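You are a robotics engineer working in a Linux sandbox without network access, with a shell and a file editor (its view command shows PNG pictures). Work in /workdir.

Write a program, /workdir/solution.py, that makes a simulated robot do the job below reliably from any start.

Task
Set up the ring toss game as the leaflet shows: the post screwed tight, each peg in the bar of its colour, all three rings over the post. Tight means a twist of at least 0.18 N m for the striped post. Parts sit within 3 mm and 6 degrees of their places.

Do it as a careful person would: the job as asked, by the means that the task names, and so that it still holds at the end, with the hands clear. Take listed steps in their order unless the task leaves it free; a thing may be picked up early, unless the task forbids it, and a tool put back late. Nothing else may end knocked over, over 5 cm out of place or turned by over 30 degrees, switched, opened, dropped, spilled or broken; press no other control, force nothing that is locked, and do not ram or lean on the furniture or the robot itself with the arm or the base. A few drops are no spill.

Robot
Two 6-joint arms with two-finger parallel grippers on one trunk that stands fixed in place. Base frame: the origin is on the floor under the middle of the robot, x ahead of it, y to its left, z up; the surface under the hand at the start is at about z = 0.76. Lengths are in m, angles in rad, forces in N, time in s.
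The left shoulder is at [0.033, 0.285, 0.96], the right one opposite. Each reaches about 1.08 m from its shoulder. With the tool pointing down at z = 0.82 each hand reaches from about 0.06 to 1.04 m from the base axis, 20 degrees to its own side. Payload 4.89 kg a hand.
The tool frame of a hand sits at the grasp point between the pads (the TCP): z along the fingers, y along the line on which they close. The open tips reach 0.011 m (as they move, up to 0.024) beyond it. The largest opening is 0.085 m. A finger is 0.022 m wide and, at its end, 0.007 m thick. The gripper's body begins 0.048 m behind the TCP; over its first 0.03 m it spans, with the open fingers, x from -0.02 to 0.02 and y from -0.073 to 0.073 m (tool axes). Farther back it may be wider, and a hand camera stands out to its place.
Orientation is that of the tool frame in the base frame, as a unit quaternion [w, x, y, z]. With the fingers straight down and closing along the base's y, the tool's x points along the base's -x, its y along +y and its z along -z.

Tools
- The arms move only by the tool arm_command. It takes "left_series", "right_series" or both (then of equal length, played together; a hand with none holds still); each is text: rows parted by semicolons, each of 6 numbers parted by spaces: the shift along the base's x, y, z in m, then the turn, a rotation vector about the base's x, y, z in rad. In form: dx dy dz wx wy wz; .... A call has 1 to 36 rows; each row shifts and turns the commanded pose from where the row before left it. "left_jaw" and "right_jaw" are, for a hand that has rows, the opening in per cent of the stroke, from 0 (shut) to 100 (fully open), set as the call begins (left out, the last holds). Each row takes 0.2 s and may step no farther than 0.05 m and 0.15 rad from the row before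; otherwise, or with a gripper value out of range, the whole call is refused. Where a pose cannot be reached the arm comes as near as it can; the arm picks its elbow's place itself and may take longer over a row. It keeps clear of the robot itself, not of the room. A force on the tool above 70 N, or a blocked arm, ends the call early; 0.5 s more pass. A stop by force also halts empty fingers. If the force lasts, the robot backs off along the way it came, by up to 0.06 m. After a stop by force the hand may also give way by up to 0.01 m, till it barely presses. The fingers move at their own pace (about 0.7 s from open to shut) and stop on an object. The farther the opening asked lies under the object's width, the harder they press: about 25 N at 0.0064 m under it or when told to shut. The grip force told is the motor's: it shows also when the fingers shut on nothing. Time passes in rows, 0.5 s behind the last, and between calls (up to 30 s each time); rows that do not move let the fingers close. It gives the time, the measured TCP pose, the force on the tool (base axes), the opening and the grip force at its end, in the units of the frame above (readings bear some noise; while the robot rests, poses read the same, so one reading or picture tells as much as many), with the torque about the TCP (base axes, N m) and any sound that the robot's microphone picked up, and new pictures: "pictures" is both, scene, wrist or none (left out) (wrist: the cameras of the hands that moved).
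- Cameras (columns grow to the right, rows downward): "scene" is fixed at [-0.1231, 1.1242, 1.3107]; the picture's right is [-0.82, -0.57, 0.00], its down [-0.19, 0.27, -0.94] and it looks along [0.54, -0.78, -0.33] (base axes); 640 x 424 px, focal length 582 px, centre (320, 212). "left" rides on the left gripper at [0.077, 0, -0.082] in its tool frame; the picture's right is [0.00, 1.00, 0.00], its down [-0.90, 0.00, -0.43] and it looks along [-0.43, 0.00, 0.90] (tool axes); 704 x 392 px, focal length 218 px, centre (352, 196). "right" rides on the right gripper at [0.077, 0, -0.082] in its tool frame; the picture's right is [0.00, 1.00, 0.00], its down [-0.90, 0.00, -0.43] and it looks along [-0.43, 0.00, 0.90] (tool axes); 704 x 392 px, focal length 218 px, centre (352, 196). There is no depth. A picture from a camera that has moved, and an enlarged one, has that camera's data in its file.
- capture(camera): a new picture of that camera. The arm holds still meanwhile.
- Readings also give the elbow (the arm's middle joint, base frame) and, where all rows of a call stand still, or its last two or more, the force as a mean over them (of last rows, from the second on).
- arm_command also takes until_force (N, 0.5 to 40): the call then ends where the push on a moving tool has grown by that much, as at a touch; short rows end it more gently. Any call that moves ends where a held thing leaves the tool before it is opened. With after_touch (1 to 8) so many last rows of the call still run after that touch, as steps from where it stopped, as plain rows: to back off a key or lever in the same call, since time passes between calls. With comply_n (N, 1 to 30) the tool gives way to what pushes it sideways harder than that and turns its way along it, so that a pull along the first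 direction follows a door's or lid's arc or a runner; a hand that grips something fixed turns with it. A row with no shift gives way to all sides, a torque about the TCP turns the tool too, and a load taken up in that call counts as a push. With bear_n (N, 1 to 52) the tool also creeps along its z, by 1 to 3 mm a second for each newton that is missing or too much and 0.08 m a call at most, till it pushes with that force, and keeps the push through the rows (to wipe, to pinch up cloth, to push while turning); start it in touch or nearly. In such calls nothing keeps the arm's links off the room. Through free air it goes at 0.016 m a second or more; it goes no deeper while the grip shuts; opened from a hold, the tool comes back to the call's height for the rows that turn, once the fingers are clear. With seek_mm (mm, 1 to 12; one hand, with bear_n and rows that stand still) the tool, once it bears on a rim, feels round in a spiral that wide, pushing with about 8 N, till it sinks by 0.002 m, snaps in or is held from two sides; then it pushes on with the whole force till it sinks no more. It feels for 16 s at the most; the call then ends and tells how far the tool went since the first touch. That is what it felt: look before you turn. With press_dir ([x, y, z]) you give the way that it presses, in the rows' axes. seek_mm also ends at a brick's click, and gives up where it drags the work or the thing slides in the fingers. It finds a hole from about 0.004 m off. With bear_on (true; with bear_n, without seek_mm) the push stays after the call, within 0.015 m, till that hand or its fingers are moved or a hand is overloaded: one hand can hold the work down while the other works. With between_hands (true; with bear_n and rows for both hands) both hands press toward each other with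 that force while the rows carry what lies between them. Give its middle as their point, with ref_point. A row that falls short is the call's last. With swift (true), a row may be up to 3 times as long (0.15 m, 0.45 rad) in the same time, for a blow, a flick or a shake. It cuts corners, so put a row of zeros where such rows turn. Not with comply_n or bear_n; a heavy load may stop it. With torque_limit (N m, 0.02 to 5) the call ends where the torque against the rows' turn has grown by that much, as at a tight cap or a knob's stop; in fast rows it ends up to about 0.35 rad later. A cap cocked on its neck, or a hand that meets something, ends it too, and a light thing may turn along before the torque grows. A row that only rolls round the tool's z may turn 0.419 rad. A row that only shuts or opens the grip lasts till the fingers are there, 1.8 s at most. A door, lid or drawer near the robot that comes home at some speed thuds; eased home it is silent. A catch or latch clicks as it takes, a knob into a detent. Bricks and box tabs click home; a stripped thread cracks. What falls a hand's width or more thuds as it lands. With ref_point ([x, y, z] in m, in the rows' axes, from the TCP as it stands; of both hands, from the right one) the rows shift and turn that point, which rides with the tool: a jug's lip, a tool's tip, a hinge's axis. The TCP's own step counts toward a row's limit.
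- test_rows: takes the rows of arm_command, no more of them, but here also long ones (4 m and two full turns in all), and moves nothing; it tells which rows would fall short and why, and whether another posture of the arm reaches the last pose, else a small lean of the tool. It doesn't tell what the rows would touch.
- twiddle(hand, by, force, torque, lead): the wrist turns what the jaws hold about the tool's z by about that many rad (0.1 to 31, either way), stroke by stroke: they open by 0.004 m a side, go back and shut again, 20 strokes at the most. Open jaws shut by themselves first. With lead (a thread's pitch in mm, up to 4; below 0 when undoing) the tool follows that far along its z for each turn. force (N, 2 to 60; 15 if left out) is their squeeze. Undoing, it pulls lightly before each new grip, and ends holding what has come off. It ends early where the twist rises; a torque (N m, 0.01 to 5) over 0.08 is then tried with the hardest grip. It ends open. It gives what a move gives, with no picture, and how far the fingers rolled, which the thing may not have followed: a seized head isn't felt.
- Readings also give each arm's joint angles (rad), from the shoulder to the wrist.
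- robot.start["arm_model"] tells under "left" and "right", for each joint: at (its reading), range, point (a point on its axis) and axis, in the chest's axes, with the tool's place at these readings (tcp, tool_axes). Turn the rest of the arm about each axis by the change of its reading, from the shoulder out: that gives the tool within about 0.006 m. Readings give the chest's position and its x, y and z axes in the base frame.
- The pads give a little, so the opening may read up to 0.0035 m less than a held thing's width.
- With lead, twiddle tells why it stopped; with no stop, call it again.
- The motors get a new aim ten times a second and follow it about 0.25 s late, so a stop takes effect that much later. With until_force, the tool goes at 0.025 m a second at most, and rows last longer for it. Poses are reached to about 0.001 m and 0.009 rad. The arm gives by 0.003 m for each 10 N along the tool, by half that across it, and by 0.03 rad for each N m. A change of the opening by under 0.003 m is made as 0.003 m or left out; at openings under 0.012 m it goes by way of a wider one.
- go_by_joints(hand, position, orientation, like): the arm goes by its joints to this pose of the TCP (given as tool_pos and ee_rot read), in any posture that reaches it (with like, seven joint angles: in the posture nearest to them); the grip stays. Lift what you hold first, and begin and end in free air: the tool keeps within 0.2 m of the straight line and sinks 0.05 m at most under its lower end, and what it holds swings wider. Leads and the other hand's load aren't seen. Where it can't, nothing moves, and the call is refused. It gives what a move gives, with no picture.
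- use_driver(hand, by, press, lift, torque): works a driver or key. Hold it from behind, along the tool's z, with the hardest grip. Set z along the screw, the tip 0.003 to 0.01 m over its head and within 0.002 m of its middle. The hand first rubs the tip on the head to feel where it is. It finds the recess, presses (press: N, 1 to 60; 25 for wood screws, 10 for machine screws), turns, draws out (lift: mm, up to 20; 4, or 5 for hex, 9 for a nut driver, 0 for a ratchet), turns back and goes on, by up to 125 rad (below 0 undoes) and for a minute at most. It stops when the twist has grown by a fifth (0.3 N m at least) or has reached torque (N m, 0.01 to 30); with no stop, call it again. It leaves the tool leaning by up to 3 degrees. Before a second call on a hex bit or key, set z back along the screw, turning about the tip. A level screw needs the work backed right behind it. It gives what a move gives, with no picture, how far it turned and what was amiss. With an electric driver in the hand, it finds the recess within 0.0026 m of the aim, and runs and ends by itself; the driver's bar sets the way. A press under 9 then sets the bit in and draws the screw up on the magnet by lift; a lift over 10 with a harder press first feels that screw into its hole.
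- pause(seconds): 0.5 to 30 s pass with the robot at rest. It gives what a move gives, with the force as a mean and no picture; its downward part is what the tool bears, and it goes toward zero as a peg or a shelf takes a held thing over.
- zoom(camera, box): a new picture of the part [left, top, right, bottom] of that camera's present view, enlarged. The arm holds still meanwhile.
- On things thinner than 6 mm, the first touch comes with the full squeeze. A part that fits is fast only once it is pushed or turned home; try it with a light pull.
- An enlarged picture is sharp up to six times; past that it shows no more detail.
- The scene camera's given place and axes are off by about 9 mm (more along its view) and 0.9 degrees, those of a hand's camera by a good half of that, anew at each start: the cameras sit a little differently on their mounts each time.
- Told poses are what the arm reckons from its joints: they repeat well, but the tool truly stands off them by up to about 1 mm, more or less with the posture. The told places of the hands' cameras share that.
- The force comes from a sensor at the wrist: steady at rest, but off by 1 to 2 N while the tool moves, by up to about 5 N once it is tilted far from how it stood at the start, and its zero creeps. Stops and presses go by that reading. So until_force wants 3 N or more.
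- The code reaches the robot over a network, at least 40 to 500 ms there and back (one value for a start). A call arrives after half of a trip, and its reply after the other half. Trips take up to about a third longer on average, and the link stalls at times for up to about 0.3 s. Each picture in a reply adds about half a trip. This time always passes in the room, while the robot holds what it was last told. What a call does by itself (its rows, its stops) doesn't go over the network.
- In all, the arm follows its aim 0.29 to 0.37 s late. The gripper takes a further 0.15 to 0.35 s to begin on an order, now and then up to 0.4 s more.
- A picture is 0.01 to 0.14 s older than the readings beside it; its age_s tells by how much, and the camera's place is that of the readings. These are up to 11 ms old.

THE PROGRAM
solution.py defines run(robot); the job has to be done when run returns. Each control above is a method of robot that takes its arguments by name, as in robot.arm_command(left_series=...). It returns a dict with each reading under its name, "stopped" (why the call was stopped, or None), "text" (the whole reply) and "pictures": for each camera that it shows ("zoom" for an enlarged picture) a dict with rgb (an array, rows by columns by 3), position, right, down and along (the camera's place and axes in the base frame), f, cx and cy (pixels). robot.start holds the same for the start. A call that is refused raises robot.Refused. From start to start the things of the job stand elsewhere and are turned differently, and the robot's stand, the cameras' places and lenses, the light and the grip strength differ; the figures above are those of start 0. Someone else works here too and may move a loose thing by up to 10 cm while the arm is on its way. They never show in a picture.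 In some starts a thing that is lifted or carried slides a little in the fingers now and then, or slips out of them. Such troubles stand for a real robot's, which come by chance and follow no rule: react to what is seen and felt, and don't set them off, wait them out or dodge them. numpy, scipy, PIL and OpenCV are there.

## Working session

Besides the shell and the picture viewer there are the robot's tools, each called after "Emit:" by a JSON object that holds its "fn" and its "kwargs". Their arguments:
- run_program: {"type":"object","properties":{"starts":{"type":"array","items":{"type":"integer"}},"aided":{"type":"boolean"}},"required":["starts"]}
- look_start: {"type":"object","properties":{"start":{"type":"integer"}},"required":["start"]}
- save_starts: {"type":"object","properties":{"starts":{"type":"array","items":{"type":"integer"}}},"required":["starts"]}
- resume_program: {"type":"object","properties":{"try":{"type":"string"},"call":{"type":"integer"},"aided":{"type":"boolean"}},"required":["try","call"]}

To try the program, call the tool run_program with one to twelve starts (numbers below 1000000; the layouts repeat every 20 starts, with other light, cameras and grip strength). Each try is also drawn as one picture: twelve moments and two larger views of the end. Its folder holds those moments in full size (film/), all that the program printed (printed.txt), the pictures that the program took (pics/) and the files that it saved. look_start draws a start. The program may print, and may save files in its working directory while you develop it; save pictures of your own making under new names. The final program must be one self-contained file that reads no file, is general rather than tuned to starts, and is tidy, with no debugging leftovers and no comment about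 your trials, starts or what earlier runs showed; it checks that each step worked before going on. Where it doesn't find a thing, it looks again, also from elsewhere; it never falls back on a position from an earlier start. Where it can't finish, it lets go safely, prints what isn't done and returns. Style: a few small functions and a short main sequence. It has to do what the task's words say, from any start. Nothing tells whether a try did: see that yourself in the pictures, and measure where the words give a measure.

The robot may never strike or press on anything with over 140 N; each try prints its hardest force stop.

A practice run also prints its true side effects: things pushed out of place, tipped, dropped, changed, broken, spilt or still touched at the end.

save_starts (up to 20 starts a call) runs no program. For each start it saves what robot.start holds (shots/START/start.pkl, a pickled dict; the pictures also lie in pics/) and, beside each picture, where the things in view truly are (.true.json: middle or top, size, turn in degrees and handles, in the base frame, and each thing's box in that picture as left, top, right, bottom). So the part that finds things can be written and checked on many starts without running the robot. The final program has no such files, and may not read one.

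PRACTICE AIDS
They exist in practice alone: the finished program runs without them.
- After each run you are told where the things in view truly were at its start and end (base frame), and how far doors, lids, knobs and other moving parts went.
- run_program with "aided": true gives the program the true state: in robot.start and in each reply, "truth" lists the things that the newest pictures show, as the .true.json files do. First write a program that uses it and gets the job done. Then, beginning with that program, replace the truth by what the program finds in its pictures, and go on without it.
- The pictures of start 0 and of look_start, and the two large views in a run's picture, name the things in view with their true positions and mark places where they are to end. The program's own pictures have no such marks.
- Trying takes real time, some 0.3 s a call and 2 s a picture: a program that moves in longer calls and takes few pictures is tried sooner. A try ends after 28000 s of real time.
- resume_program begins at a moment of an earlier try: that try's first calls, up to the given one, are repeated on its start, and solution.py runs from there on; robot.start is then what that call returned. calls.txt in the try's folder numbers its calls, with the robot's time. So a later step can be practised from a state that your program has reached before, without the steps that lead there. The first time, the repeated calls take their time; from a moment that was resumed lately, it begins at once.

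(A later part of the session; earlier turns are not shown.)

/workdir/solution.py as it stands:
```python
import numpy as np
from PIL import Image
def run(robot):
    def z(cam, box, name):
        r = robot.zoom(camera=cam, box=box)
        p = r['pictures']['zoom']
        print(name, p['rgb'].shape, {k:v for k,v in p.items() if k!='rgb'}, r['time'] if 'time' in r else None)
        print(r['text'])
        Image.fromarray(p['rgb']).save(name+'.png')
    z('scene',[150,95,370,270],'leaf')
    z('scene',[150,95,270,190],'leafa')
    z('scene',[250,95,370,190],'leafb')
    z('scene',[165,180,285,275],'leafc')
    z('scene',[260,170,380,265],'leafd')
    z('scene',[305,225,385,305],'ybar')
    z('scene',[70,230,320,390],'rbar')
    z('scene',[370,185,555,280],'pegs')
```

View /workdir/dev/m1.png

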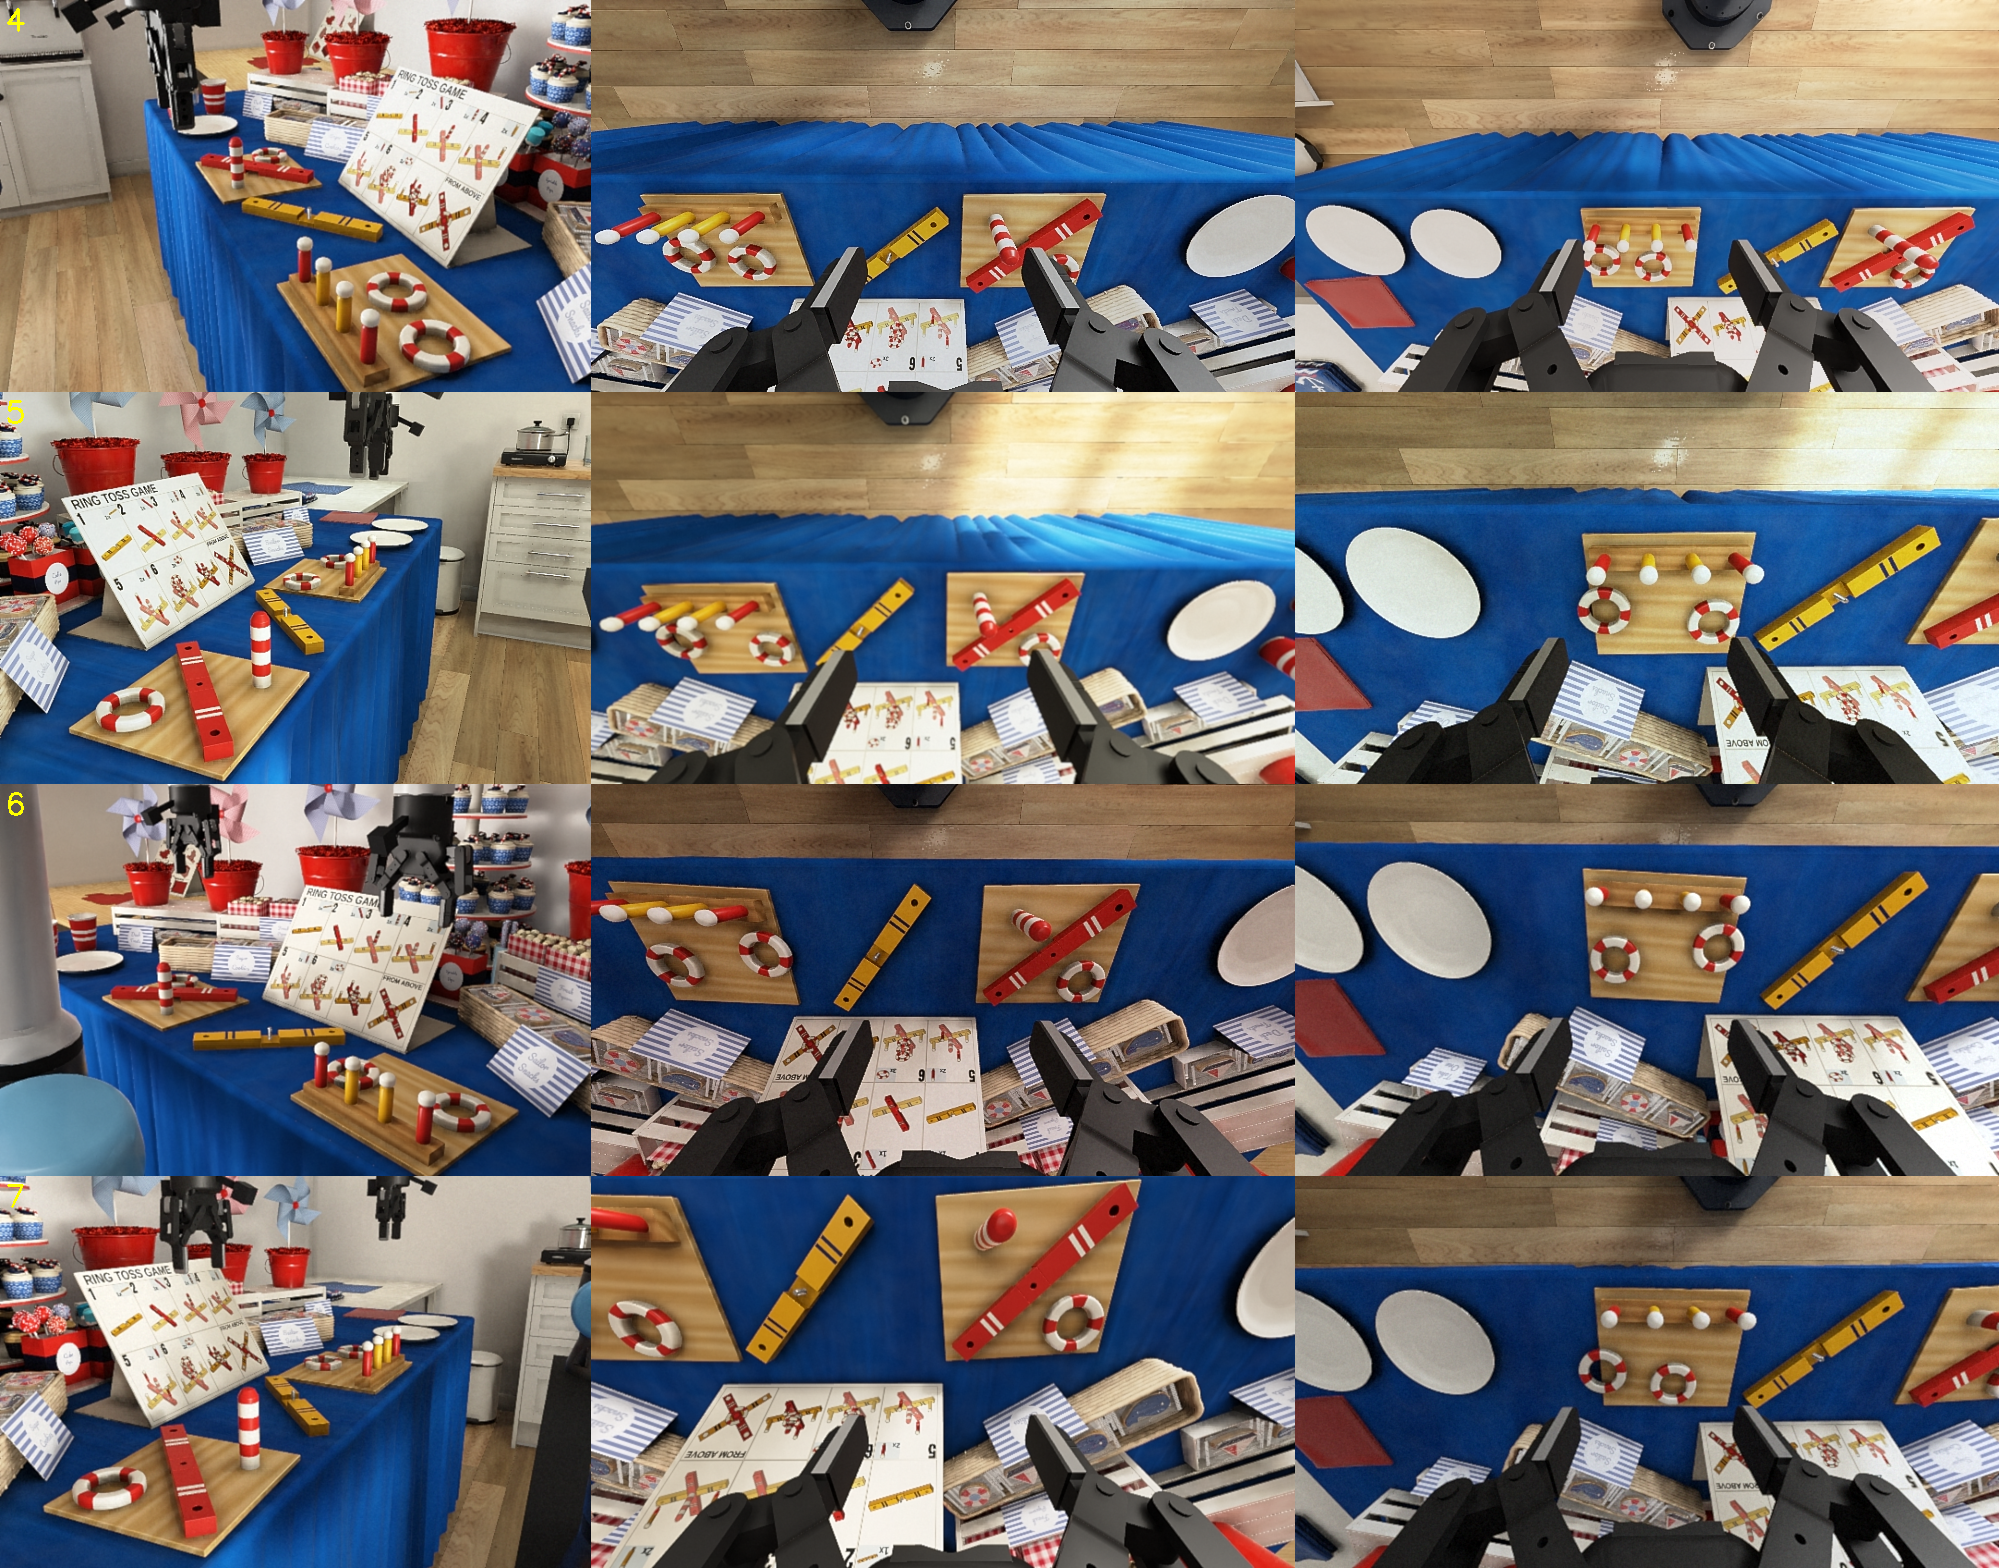

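```bash
cd /workdir; ls runs/002_start2 runs/002_start2/*/; cat runs/002_start2/calls.txt; cd runs/002_start2; python3 -c "
import cv2,numpy as np,glob
f=lambda n:cv2.imread(glob.glob('**/'+n+'.png',recursive=True)[0])
cv2.imwrite('/workdir/dev/a.png',np.vstack([np.hstack([f('leafa'),f('leafb')]),np.hstack([f('leafc'),f('leafd')])]))
cv2.imwrite('/workdir/dev/b.png',np.vstack([np.hstack([f('leaf'),f('ybar')]),np.hstack([f('rbar'),f('pegs')])]))
"
```

```text
runs/002_start2:
calls.txt
film
film.png
leaf.png
leafa.png
leafb.png
leafc.png
leafd.png
pegs.png
pics
printed.txt
rbar.png
solution.py
ybar.png

runs/002_start2/film/:
00_0s.png
01_0s.png
02_0s.png
03_0s.png
04_0s.png
05_0s.png
06_4s.png
07_4s.png
08_4s.png
09_4s.png
10_4s.png
11_4s.png

runs/002_start2/pics/:
000_left.json
000_left.png
000_right.json
000_right.png
000_scene.json
000_scene.png
001_zoom.json
001_zoom.png
002_zoom.json
002_zoom.png
003_zoom.json
003_zoom.png
004_zoom.json
004_zoom.png
005_zoom.json
005_zoom.png
006_zoom.json
006_zoom.png
007_zoom.json
007_zoom.png
008_zoom.json
008_zoom.png
1 0.1 s zoom
2 0.6 s zoom
3 1.1 s zoom
4 1.6 s zoom
5 2.1 s zoom
6 2.6 s zoom
7 3.1 s zoom
8 3.6 s zoom
```

View /workdir/dev/a.png

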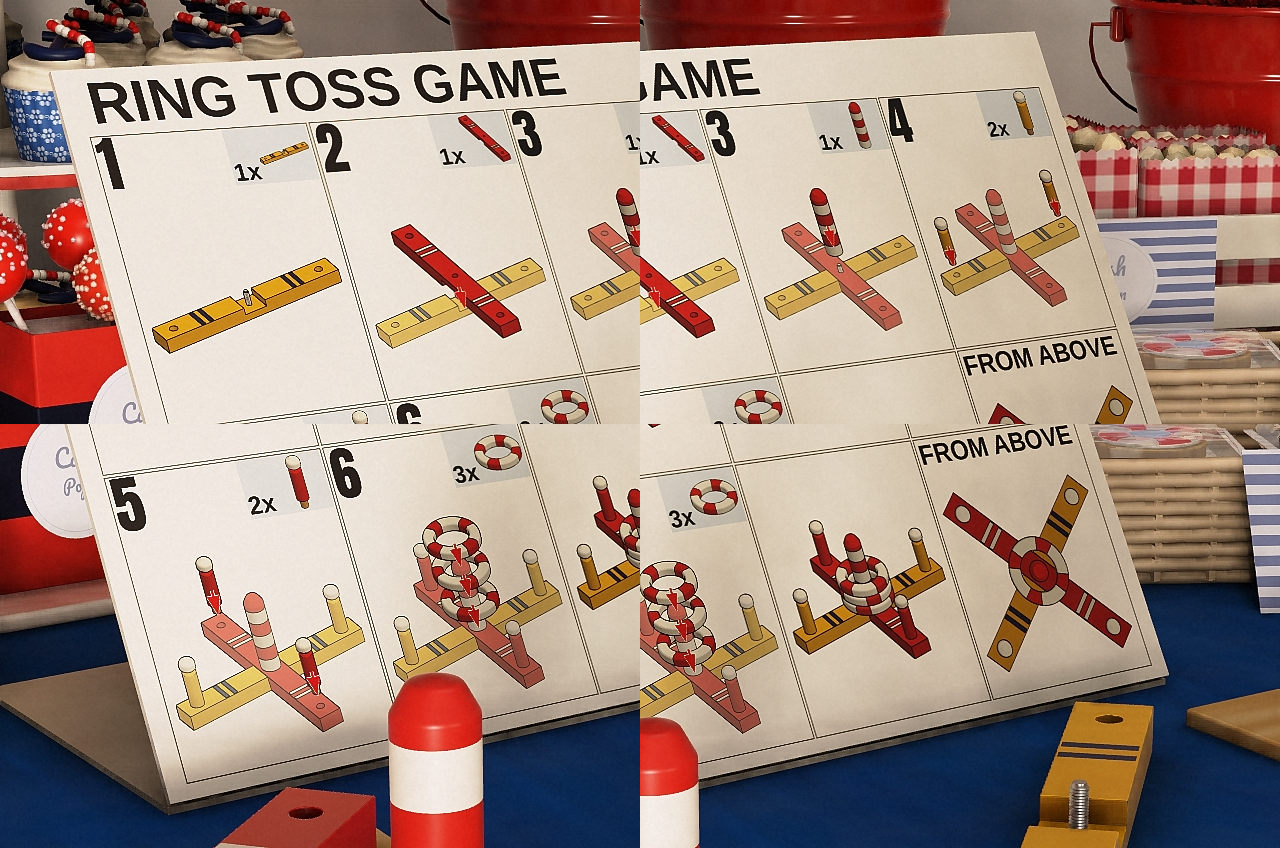

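View /workdir/dev/b.png

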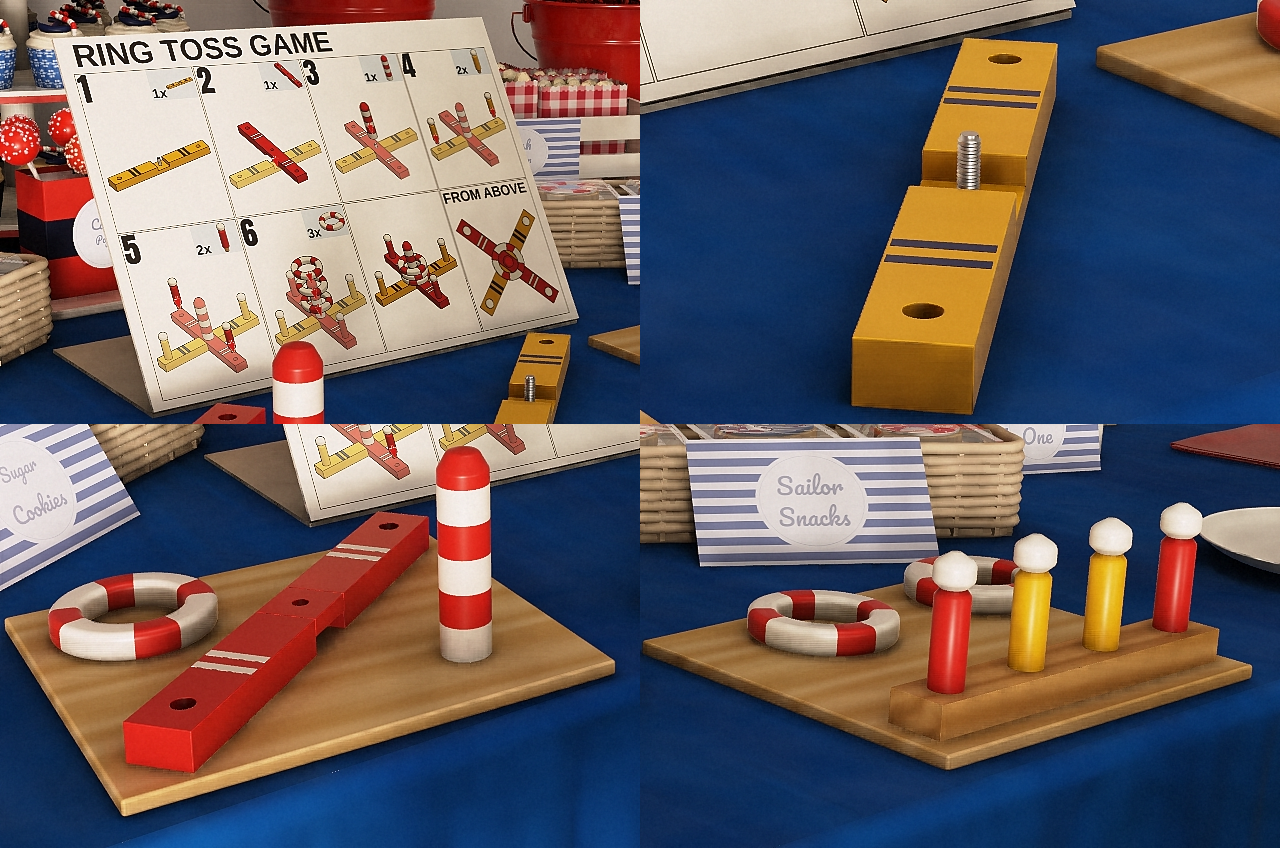

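```bash
cd /workdir; cat > dev/lib0.py <<'E'
import numpy as np, pickle
from scipy.spatial.transform import Rotation as Rot
DOWN = np.diag([-1.0, 1.0, -1.0])
def Rz(a): return Rot.from_rotvec([0,0,a]).as_matrix()
def Ry(a): return Rot.from_rotvec([0,a,0]).as_matrix()
def Rx(a): return Rot.from_rotvec([a,0,0]).as_matrix()
def down(yaw, tilt=0): return Rz(yaw) @ Ry(tilt) @ DOWN
class Bot:
    def __init__(s, robot):
        s.r = robot; s.last = robot.start; s.n = 0; s.truth = robot.start.get('truth')
    def call(s, name, **kw):
        r = getattr(s.r, name)(**kw)
        if 'left_tool_pos' in r or 'right_tool_pos' in r: s.last = {**s.last, **r}
        if r.get('truth'): s.truth = r['truth']
        return r
    def pose(s, h):
        q = s.last[h+'_ee_rot']
        return np.array(s.last[h+'_tool_pos']), Rot.from_quat([*q[1:], q[0]]).as_matrix()
    def rows(s, h, p=None, R=None, step=0.035, turn=0.12):
        p0, R0 = s.pose(h)
        d = np.zeros(3) if p is None else np.array(p) - p0
        w = np.zeros(3) if R is None else Rot.from_matrix(R @ R0.T).as_rotvec()
        n = int(min(34, max(1, np.ceil(max(np.linalg.norm(d)/step, np.linalg.norm(w)/turn)))))
        return [np.r_[d, w]/n]*n
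    def cmd(s, h, rows, jaw=None, show=False, **kw):
        kw[h+'_series'] = '; '.join(' '.join('%.5f' % v for v in r) for r in rows)
        if jaw is not None: kw[h+'_jaw'] = jaw
        r = s.call('arm_command', **kw)
        if show or r['stopped']: s.show(h, r)
        return r
    def show(s, h, r):
        keep=[l for l in r['text'].split('\n') if not l.startswith(('chest','truth','left_' if h=='right' else 'right_')) and 'elbow' not in l and 'joint' not in l]
        print('   ', r['stopped'], '|', ' '.join(keep)[:700])
    def move(s, h, p=None, R=None, jaw=None, step=0.035, **kw):
        return s.cmd(h, s.rows(h, p, R, step), jaw, **kw)
    def still(s, h, n=2, jaw=None, **kw): return s.cmd(h, [np.zeros(6)]*n, jaw, **kw)
    def shot(s, h, name, at=None, mag=1):
        if mag == 1:
            pic = s.call('capture', camera=h)['pictures'][h]
        else:
            ref = s.r.start['pictures'][h]
            if h == 'scene':
                c = ref['position']; A = np.array([ref['right'], ref['down'], ref['along']])
            else:
                p, R = s.pose(h)
                c = p + R @ [0.077, 0, -0.082]; A = np.array([[0,1,0],[-0.903,0,-0.43],[-0.43,0,0.903]]) @ R.T
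            v = A @ (np.array(at) - c); H, W = ref['rgb'].shape[:2]
            u = ref['f']*v[:2]/v[2] + [ref['cx'], ref['cy']]
            hw = np.array([W, H])/2/mag
            u = np.clip(u, hw, [W, H]-hw)
            pic = s.call('zoom', camera=h, box=[int(round(x)) for x in (*(u-hw), *(u+hw))])['pictures']['zoom']
        pic = dict(pic)
        if h != 'scene': pic['tool'] = s.pose(h); pic['width'] = s.last[h+'_width']
        pic['hand'] = h; pic['truth'] = s.truth
        pickle.dump(pic, open(name+'.pkl', 'wb'))
        return pic
def things(tr, name):
    tr = tr['things'] if isinstance(tr, dict) else tr
    return [t for t in tr if t['name'] == name]
E
cat dev/lib0.py > solution.py; cat >> solution.py <<'E'
def run(robot):
    b = Bot(robot); T = robot.start['truth']
    y = things(T,'yellow base bar')[0]; c = np.array(y['centre']); c[2]=0.782
    k=0
    for yaw,tilt,h in [(0,0,0.2),(-1.2,0,0.2),(1.2,0,0.2),(0.0,-0.3,0.18),(-0.8,0,0.1),(0.8,0,0.1),(0,0,0.06)]:
        R = down(yaw,tilt)
        b.move('left', c - h*R[:,2], R, show=True); b.still('left',show=True)
        b.shot('left',f'L{k}'); b.shot('left',f'L{k}z',c,2.0); k+=1
    b.shot('left','stud',c,6)
    b.move('left', c+[0,0,0.2], down(0))
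    r = np.array(things(T,'red cross bar')[0]['centre'])
    b.move('left', r+[0,0,0.2], down(0)); b.shot('left','r0'); b.shot('left','r0z',r,1.7)
    p = np.array(things(T,'striped post')[0]['centre'])
    b.move('left', p+[0,0,0.14], down(0)); b.shot('left','p0'); b.shot('left','p0z',p,2.5)
    g = np.array(things(T,'yellow peg')[0]['centre'])
    b.move('right', g+[0,0,0.14], down(0)); b.shot('right','g0'); b.shot('right','g0z',g,3)
    r=b.still('right',5,jaw=0,show=True); b.shot('right','shut')
    print(r.keys()); print(r['text'])
E
```

```text
(no output)
```

Emit:
{"fn": "run_program", "kwargs": {"starts": [2], "aided": true}}

```text
start 2: the program ran to its end; ended at 48 s after 41 calls; force stops 0; side effects: none; picture: runs/003_start2/film.png
truly, at the start (base frame, m): yellow base bar middle [0.71, -0.083, 0.777], turned -91.0 degrees; red cross bar middle [0.695, 0.231, 0.78], turned -51.0 degrees; red peg middle [0.614, -0.273, 0.818], turned -91.0 degrees; yellow peg middle [0.612, -0.339, 0.818], turned -91.0 degrees; yellow peg middle [0.611, -0.405, 0.818], turned -91.0 degrees; red peg middle [0.609, -0.471, 0.818], turned -91.0 degrees; lifebuoy ring middle [0.763, 0.302, 0.777], turned -93.0 degrees; lifebuoy ring middle [0.763, -0.339, 0.777], turned 69.0 degrees; lifebuoy ring middle [0.763, -0.485, 0.777], turned -179.0 degrees; striped post middle [0.625, 0.165, 0.828], turned -93.0 degrees; peg board middle [0.697, -0.374, 0.774], turned -91.0 degrees; striped menu card middle [0.927, -0.504, 0.799], turned -121.0 degrees; bar board middle [0.695, 0.231, 0.771], turned -93.0 degrees; wrapped lifebuoy biscuit middle [0.944, -0.637, 0.831], turned -119.0 degrees; wrapped whale biscuit middle [1.004, -0.535, 0.831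], turned -119.0 degrees; wrapped lifebuoy biscuit middle [0.945, -0.636, 0.813], turned -122.0 degrees
truly, at the end (base frame, m): yellow base bar middle [0.71, -0.083, 0.777], turned -91.0 degrees; red cross bar middle [0.695, 0.231, 0.78], turned -51.0 degrees; red peg middle [0.614, -0.273, 0.818], turned -91.0 degrees; yellow peg middle [0.612, -0.339, 0.818], turned -91.0 degrees; yellow peg middle [0.611, -0.405, 0.818], turned -91.0 degrees; red peg middle [0.609, -0.471, 0.818], turned -91.0 degrees; lifebuoy ring middle [0.763, 0.302, 0.777], turned -93.0 degrees; lifebuoy ring middle [0.763, -0.339, 0.777], turned 69.0 degrees; lifebuoy ring middle [0.763, -0.485, 0.777], turned -179.0 degrees; striped post middle [0.625, 0.165, 0.828], turned -93.0 degrees; peg board middle [0.697, -0.374, 0.774], turned -91.0 degrees; bar board middle [0.695, 0.231, 0.771], turned -93.0 degrees; striped menu card middle [0.944, 0.306, 0.802], turned -55.0 degrees; striped menu card middle [0.927, -0.504, 0.799], turned -121.0 degrees; ring toss leaflet middle [0.97, -0.07, 0.893], turned -90.0 degrees; wrapped whale biscuit middle [0.969, 0.401, 0.831], turned -53.0 degrees
pper_force: 0.0
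    None | time: 28.9 left_tool_pos: [0.71, -0.0832, 0.8819] left_ee_rot: [0.001, -0.39, 0.921, 0.0] left_wrist_force: [0.1, 0.2, -0.1] left_torque: [-0.01, 0.02, 0.01] left_width: 0.0853 left_gripper_force: 0.1
    None | time: 30.1 left_tool_pos: [0.71, -0.0832, 0.882] left_ee_rot: [0.001, -0.389, 0.921, 0.0] left_wrist_force: [0.2, 0.3, -0.2] left_mean force: [0.02, 0.31, -0.07] left_torque: [-0.02, 0.03, 0.01] left_width: 0.0853 left_gripper_force: 0.0
    None | time: 33.0 left_tool_pos: [0.7102, -0.0831, 0.8419] left_ee_rot: [0.0, 0.0, 1.0, 0.0] left_wrist_force: [0.3, 0.3, 0.6] left_torque: [-0.04, 0.04, 0.0] left_width: 0.0853 left_gripper_force: 0.1
    None | time: 34.3 left_tool_pos: [0.7101, -0.0831, 0.842] left_ee_rot: [0.0, -0.002, 1.0, 0.0] left_wrist_force: [0.6, 0.3, 0.5] left_mean force: [0.37, 0.43, 0.62] left_torque: [-0.03, 0.08, 0.0] left_width: 0.0853 left_gripper_force: 0.1
    None | time: 47.9 right_tool_pos: [0.6117, -0.3389, 0.9582] right_ee_rot: [0.001, -0.002, 1.0, 0.001] right_wrist_force: [-0.1, -0.4, 0.9] right_mean force: [0.28, -0.61, 0.57] right_torque: [0.03, -0.02, 0.01] right_width: 0.0 right_gripper_force: 25.7
dict_keys(['stopped', 'text', 'time', 'left_tool_pos', 'left_ee_rot', 'left_wrist_force', 'left_mean force', 'left_torque', 'left_width', 'left_gripper_force', 'left_joint angles', 'left_elbow', 'right_tool_pos', 'right_ee_rot', 'right_wrist_force', 'right_mean force', 'right_torque', 'right_width', 'right_gripper_force', 'right_joint angles', 'right_elbow', "right joints allow a turn about the tool's z of", 'chest position', 'chest axes', 'truth', 'pictures'])
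time: 47.9
left_tool_pos: [0.6251, 0.1649, 0.9681]
left_ee_rot: [0.001, -0.001, 1.0, 0.002]
left_wrist_force: [0.8, 0.4, 0.3]
left_mean force: [0.79, 0.55, 0.28]
left_torque: [-0.04, 0.12, 0.0]
left_width: 0.0853
left_gripper_force: 0.0
left_joint angles: [0.208, 0.344, 0.0, 1.62, 1.965, 1.574, 0.209]
left_elbow: [0.1989, 0.3841, 1.3601]
right_tool_pos: [0.6117, -0.3389, 0.9582]
right_ee_rot: [0.001, -0.002, 1.0, 0.001]
right_wrist_force: [-0.1, -0.4, 0.9]
right_mean force: [0.28, -0.61, 0.57]
right_torque: [0.03, -0.02, 0.01]
right_width: 0.0
right_gripper_force: 25.7
right_joint angles: [-0.098, 0.215, 0.0, 1.82, 2.035, 1.569, -0.101]
right_elbow: [0.151, -0.4219, 1.375]
right joints allow a turn about the tool's z of: [3.142, -2.967]
chest position: [0.0001, 0.0, 0.9598]
chest axes: [[1.0, 0.0, 0.0], [0.0, 1.0, 0.0], [0.0, 0.0, 1.0]]
```

```bash
cd /workdir; cat > dev/mk.py <<'E'
import sys,pickle,cv2,numpy as np,glob,os
def load(n):
    if n.endswith('.pkl'): return pickle.load(open(n,'rb'))['rgb'][...,::-1].copy()
    return cv2.imread(n)
def mont(names,out='/workdir/dev/a.png',cols=2,size=(704,392)):
    ims=[]
    for n in names:
        im=load(n) if isinstance(n,str) else n
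        im=cv2.resize(im,size,interpolation=cv2.INTER_AREA)
        if isinstance(n,str): cv2.putText(im,os.path.basename(n)[:-4],(4,16),0,0.55,(0,255,0),2)
        ims.append(im)
    while len(ims)%cols: ims.append(ims[0]*0)
    cv2.imwrite(out,np.vstack([np.hstack(ims[i:i+cols]) for i in range(0,len(ims),cols)]))
if __name__=='__main__':
    cols=int(sys.argv[1]); w=int(sys.argv[2])
    mont(sys.argv[3:],cols=cols,size=(w,w*392//704))
E
cd runs/003_start2; python3 ../../dev/mk.py 2 704 L0z.pkl L4.pkl stud.pkl r0z.pkl p0z.pkl g0.pkl g0z.pkl shut.pkl; python3 - <<'E'
import pickle,numpy as np
np.set_printoptions(precision=4,suppress=True)
for n in ['L0','L0z','L1','L2','L3','L4','L5','L6','g0','g0z']:
    p=pickle.load(open(n+'.pkl','rb')); t,R=p['tool']
    print(n,R.T@(p['position']-t),R.T@p['along'],R.T@p['right'],p['f'],p['cx'],p['cy'],p['position'])
E
```

```text
L0 [ 0.0764 -0.0002 -0.0812] [-0.429  -0.0023  0.9033] [-0.0004  1.      0.0024] 217.9 352.0 196.0 [ 0.6333 -0.083   1.0628]
L0z [ 0.0764 -0.0003 -0.0812] [-0.429  -0.0023  0.9033] [-0.0004  1.      0.0024] 435.9 352.0 274.0 [ 0.6333 -0.0831  1.0628]
L1 [ 0.0766  0.0002 -0.0812] [-0.4323 -0.0014  0.9017] [-0.0012  1.      0.001 ] 217.9 352.0 196.0 [ 0.6823 -0.0113  1.0628]
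L2 [ 0.0769 -0.0004 -0.081 ] [-0.4277 -0.001   0.9039] [-0.0005  1.      0.0008] 217.9 352.0 196.0 [ 0.6822 -0.1545  1.0626]
L3 [ 0.0766  0.     -0.0811] [-0.4296 -0.0026  0.9031] [0.0005 1.     0.0031] 217.9 352.0 196.0 [ 0.5603 -0.0836  1.0097]
L4 [ 0.077   0.0004 -0.081 ] [-0.4316 -0.0024  0.902 ] [0.0003 1.     0.0028] 217.9 352.0 196.0 [ 0.6568 -0.0276  0.9627]
L5 [ 0.0765 -0.0001 -0.0808] [-0.4282 -0.0007  0.9037] [0.0003 0.9999 0.0008] 217.9 352.0 196.0 [ 0.6566 -0.1382  0.9627]
L6 [ 0.0763 -0.0001 -0.081 ] [-0.4289 -0.002   0.9034] [-0.0009  1.      0.0017] 217.9 352.0 196.0 [ 0.6338 -0.0835  0.923 ]
g0 [ 0.0781 -0.0004 -0.0809] [-0.4292 -0.0004  0.9032] [0.0013 1.     0.001 ] 217.9 352.0 196.0 [ 0.5333 -0.3391  1.0387]
g0z [ 0.0781 -0.0006 -0.081 ] [-0.4291  0.0002  0.9033] [0.0013 1.     0.0004] 655.7 352.0 268.2 [ 0.5333 -0.3393  1.0388]
```

View /workdir/dev/a.png

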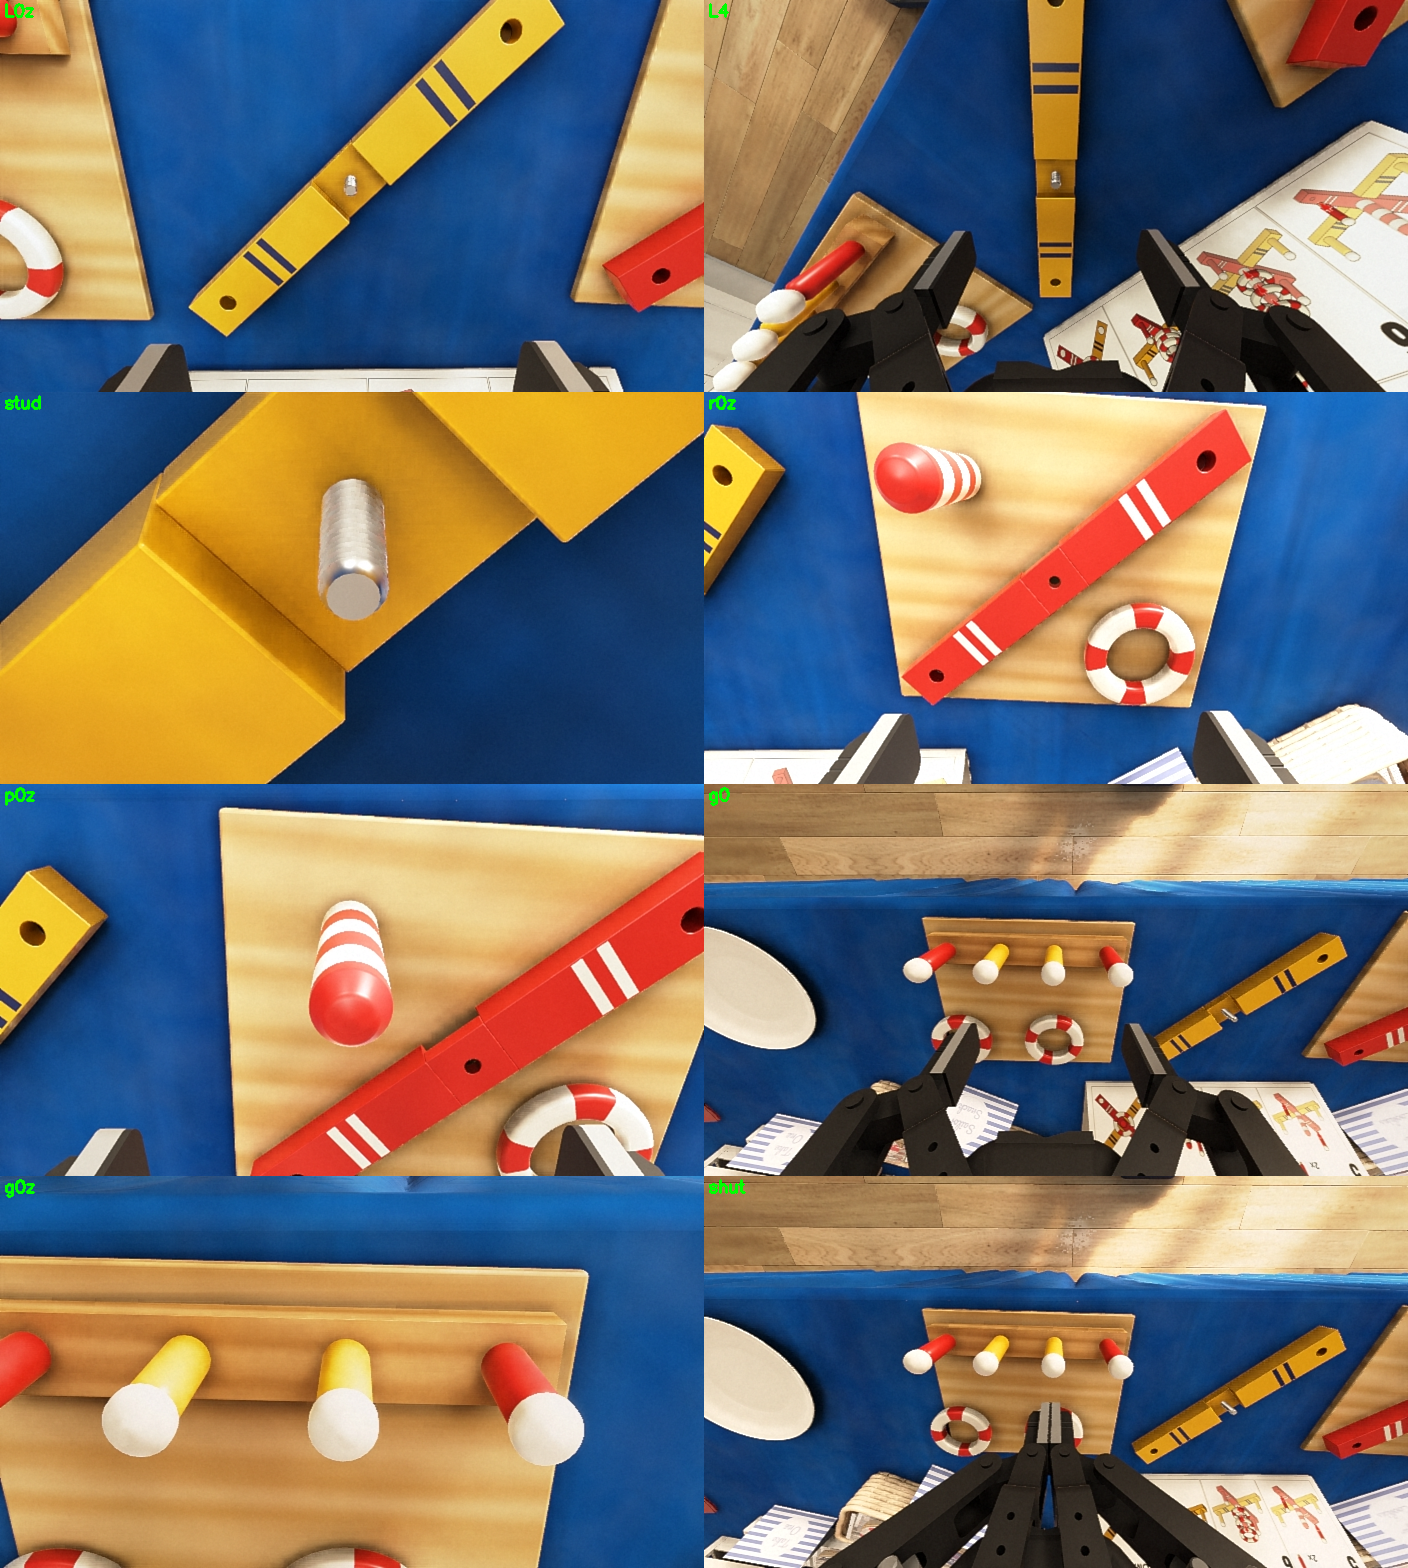

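```bash
cd /workdir; cat > dev/geo.py <<'E'
import pickle,numpy as np,cv2
def proj(pic,P):
    v=(np.asarray(P)-pic['position'])@np.array([pic['right'],pic['down'],pic['along']]).T
    return pic['f']*v[...,:2]/v[...,2:]+[pic['cx'],pic['cy']]
def rect(pic,c,ex,ey,w,h,res):
    a=np.arange(-w/2,w/2,res); b=np.arange(-h/2,h/2,res)
    P=np.array(c)+a[None,:,None]*np.array(ex)+b[:,None,None]*np.array(ey)
    u=(proj(pic,P)-0.5).astype(np.float32)
    return cv2.remap(pic['rgb'],u[...,0],u[...,1],cv2.INTER_CUBIC)[...,::-1].copy()
def grid(im,res,step=0.01):
    H,W=im.shape[:2]
    for k in range(-30,31):
        x=int(W/2+k*step/res); y=int(H/2+k*step/res)
        cv2.line(im,(x,0),(x,8 if k%5 else 16),(0,255,0),1); cv2.line(im,(0,y),(8 if k%5 else 16,y),(0,255,0),1)
    return im
E
cd runs/003_start2; PYTHONPATH=../../dev python3 - <<'E'
from geo import *
L=lambda n:pickle.load(open(n+'.pkl','rb'))
res=0.00025
a=np.radians(-46); ex=[np.cos(a),np.sin(a),0]; ey=[np.sin(a),-np.cos(a),0]
A=rect(L('L0z'),[0.71,-0.083,0.782],ex,ey,0.33,0.06,res)
a=np.radians(-51); ex=[np.cos(a),np.sin(a),0]; ey=[np.sin(a),-np.cos(a),0]
B=rect(L('r0z'),[0.695,0.231,0.791],ex,ey,0.33,0.06,res)
import json
def S(k):
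    p=json.load(open(f'../002_start2/pics/{k:03d}_zoom.json')); p={a:np.array(b) for a,b in p.items()}; p['rgb']=cv2.imread(f'../002_start2/pics/{k:03d}_zoom.png')[...,::-1].copy(); return p
def side(p,c,w,h):
    d=np.array(c)-p['position']; d[2]=0; d/=np.linalg.norm(d)
    return grid(rect(p,c,[d[1],-d[0],0],[0,0,-1],w,h,res),res)
C=np.hstack([side(S(7),[0.625,0.165,0.828],0.11,0.16),side(S(8),[0.614,-0.273,0.828],0.11,0.16),side(S(6),[0.71,-0.083,0.79],0.11,0.16)])
cv2.imwrite('/workdir/dev/a.png',np.vstack([grid(A,res),grid(B,res),C[:,:A.shape[1]]]))
E
```

```text
Traceback (most recent call last):
  File "<stdin>", line 1, in <module>
  File "/workdir/dev/geo.py", line 1, in <module>
    import pickle,numpy as np,cv2
ModuleNotFoundError: No module named 'cv2'
```

View /workdir/dev/a.png

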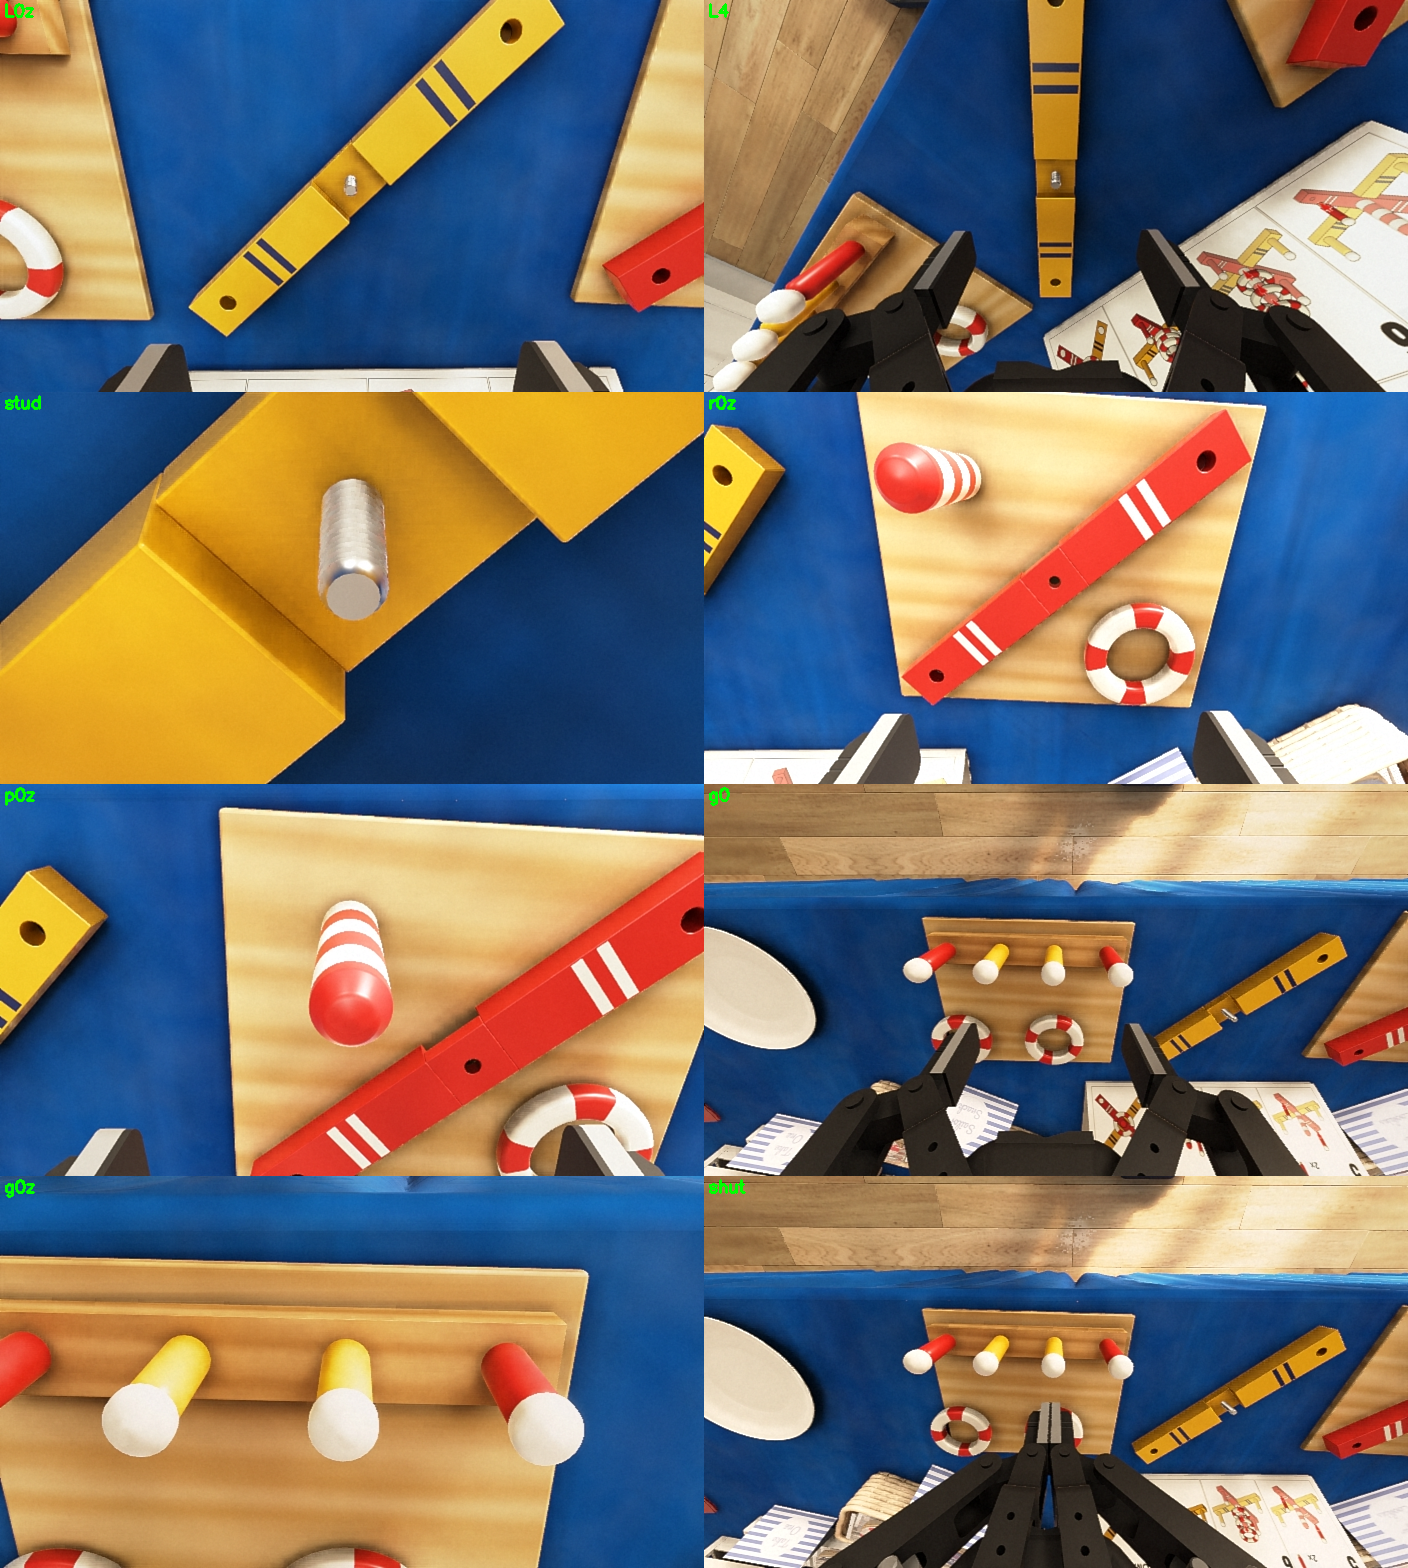

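```bash
cd /workdir/runs/003_start2; echo $PYTHONPATH; python3 - <<'E'
import sys; sys.path.insert(0,'/workdir/dev')
from geo import *
L=lambda n:pickle.load(open(n+'.pkl','rb'))
res=0.00025
a=np.radians(-46); ex=[np.cos(a),np.sin(a),0]; ey=[np.sin(a),-np.cos(a),0]
A=rect(L('L0z'),[0.71,-0.083,0.782],ex,ey,0.33,0.06,res)
a=np.radians(-51); ex=[np.cos(a),np.sin(a),0]; ey=[np.sin(a),-np.cos(a),0]
B=rect(L('r0z'),[0.695,0.231,0.791],ex,ey,0.33,0.06,res)
import json
def S(k):
    p=json.load(open(f'../002_start2/pics/{k:03d}_zoom.json')); p={a:np.array(b) for a,b in p.items()}; p['rgb']=cv2.imread(f'../002_start2/pics/{k:03d}_zoom.png')[...,::-1].copy(); return p
def side(p,c,w,h):
    d=np.array(c)-p['position']; d[2]=0; d/=np.linalg.norm(d)
    return grid(rect(p,c,[d[1],-d[0],0],[0,0,-1],w,h,res),res)
C=np.hstack([side(S(7),[0.625,0.165,0.828],0.11,0.16),side(S(8),[0.614,-0.273,0.828],0.11,0.16),side(S(6),[0.71,-0.083,0.79],0.11,0.16)])
cv2.imwrite('/workdir/dev/a.png',np.vstack([grid(A,res),grid(B,res),C[:,:A.shape[1]]]))
E
```

```text
(no output)
```

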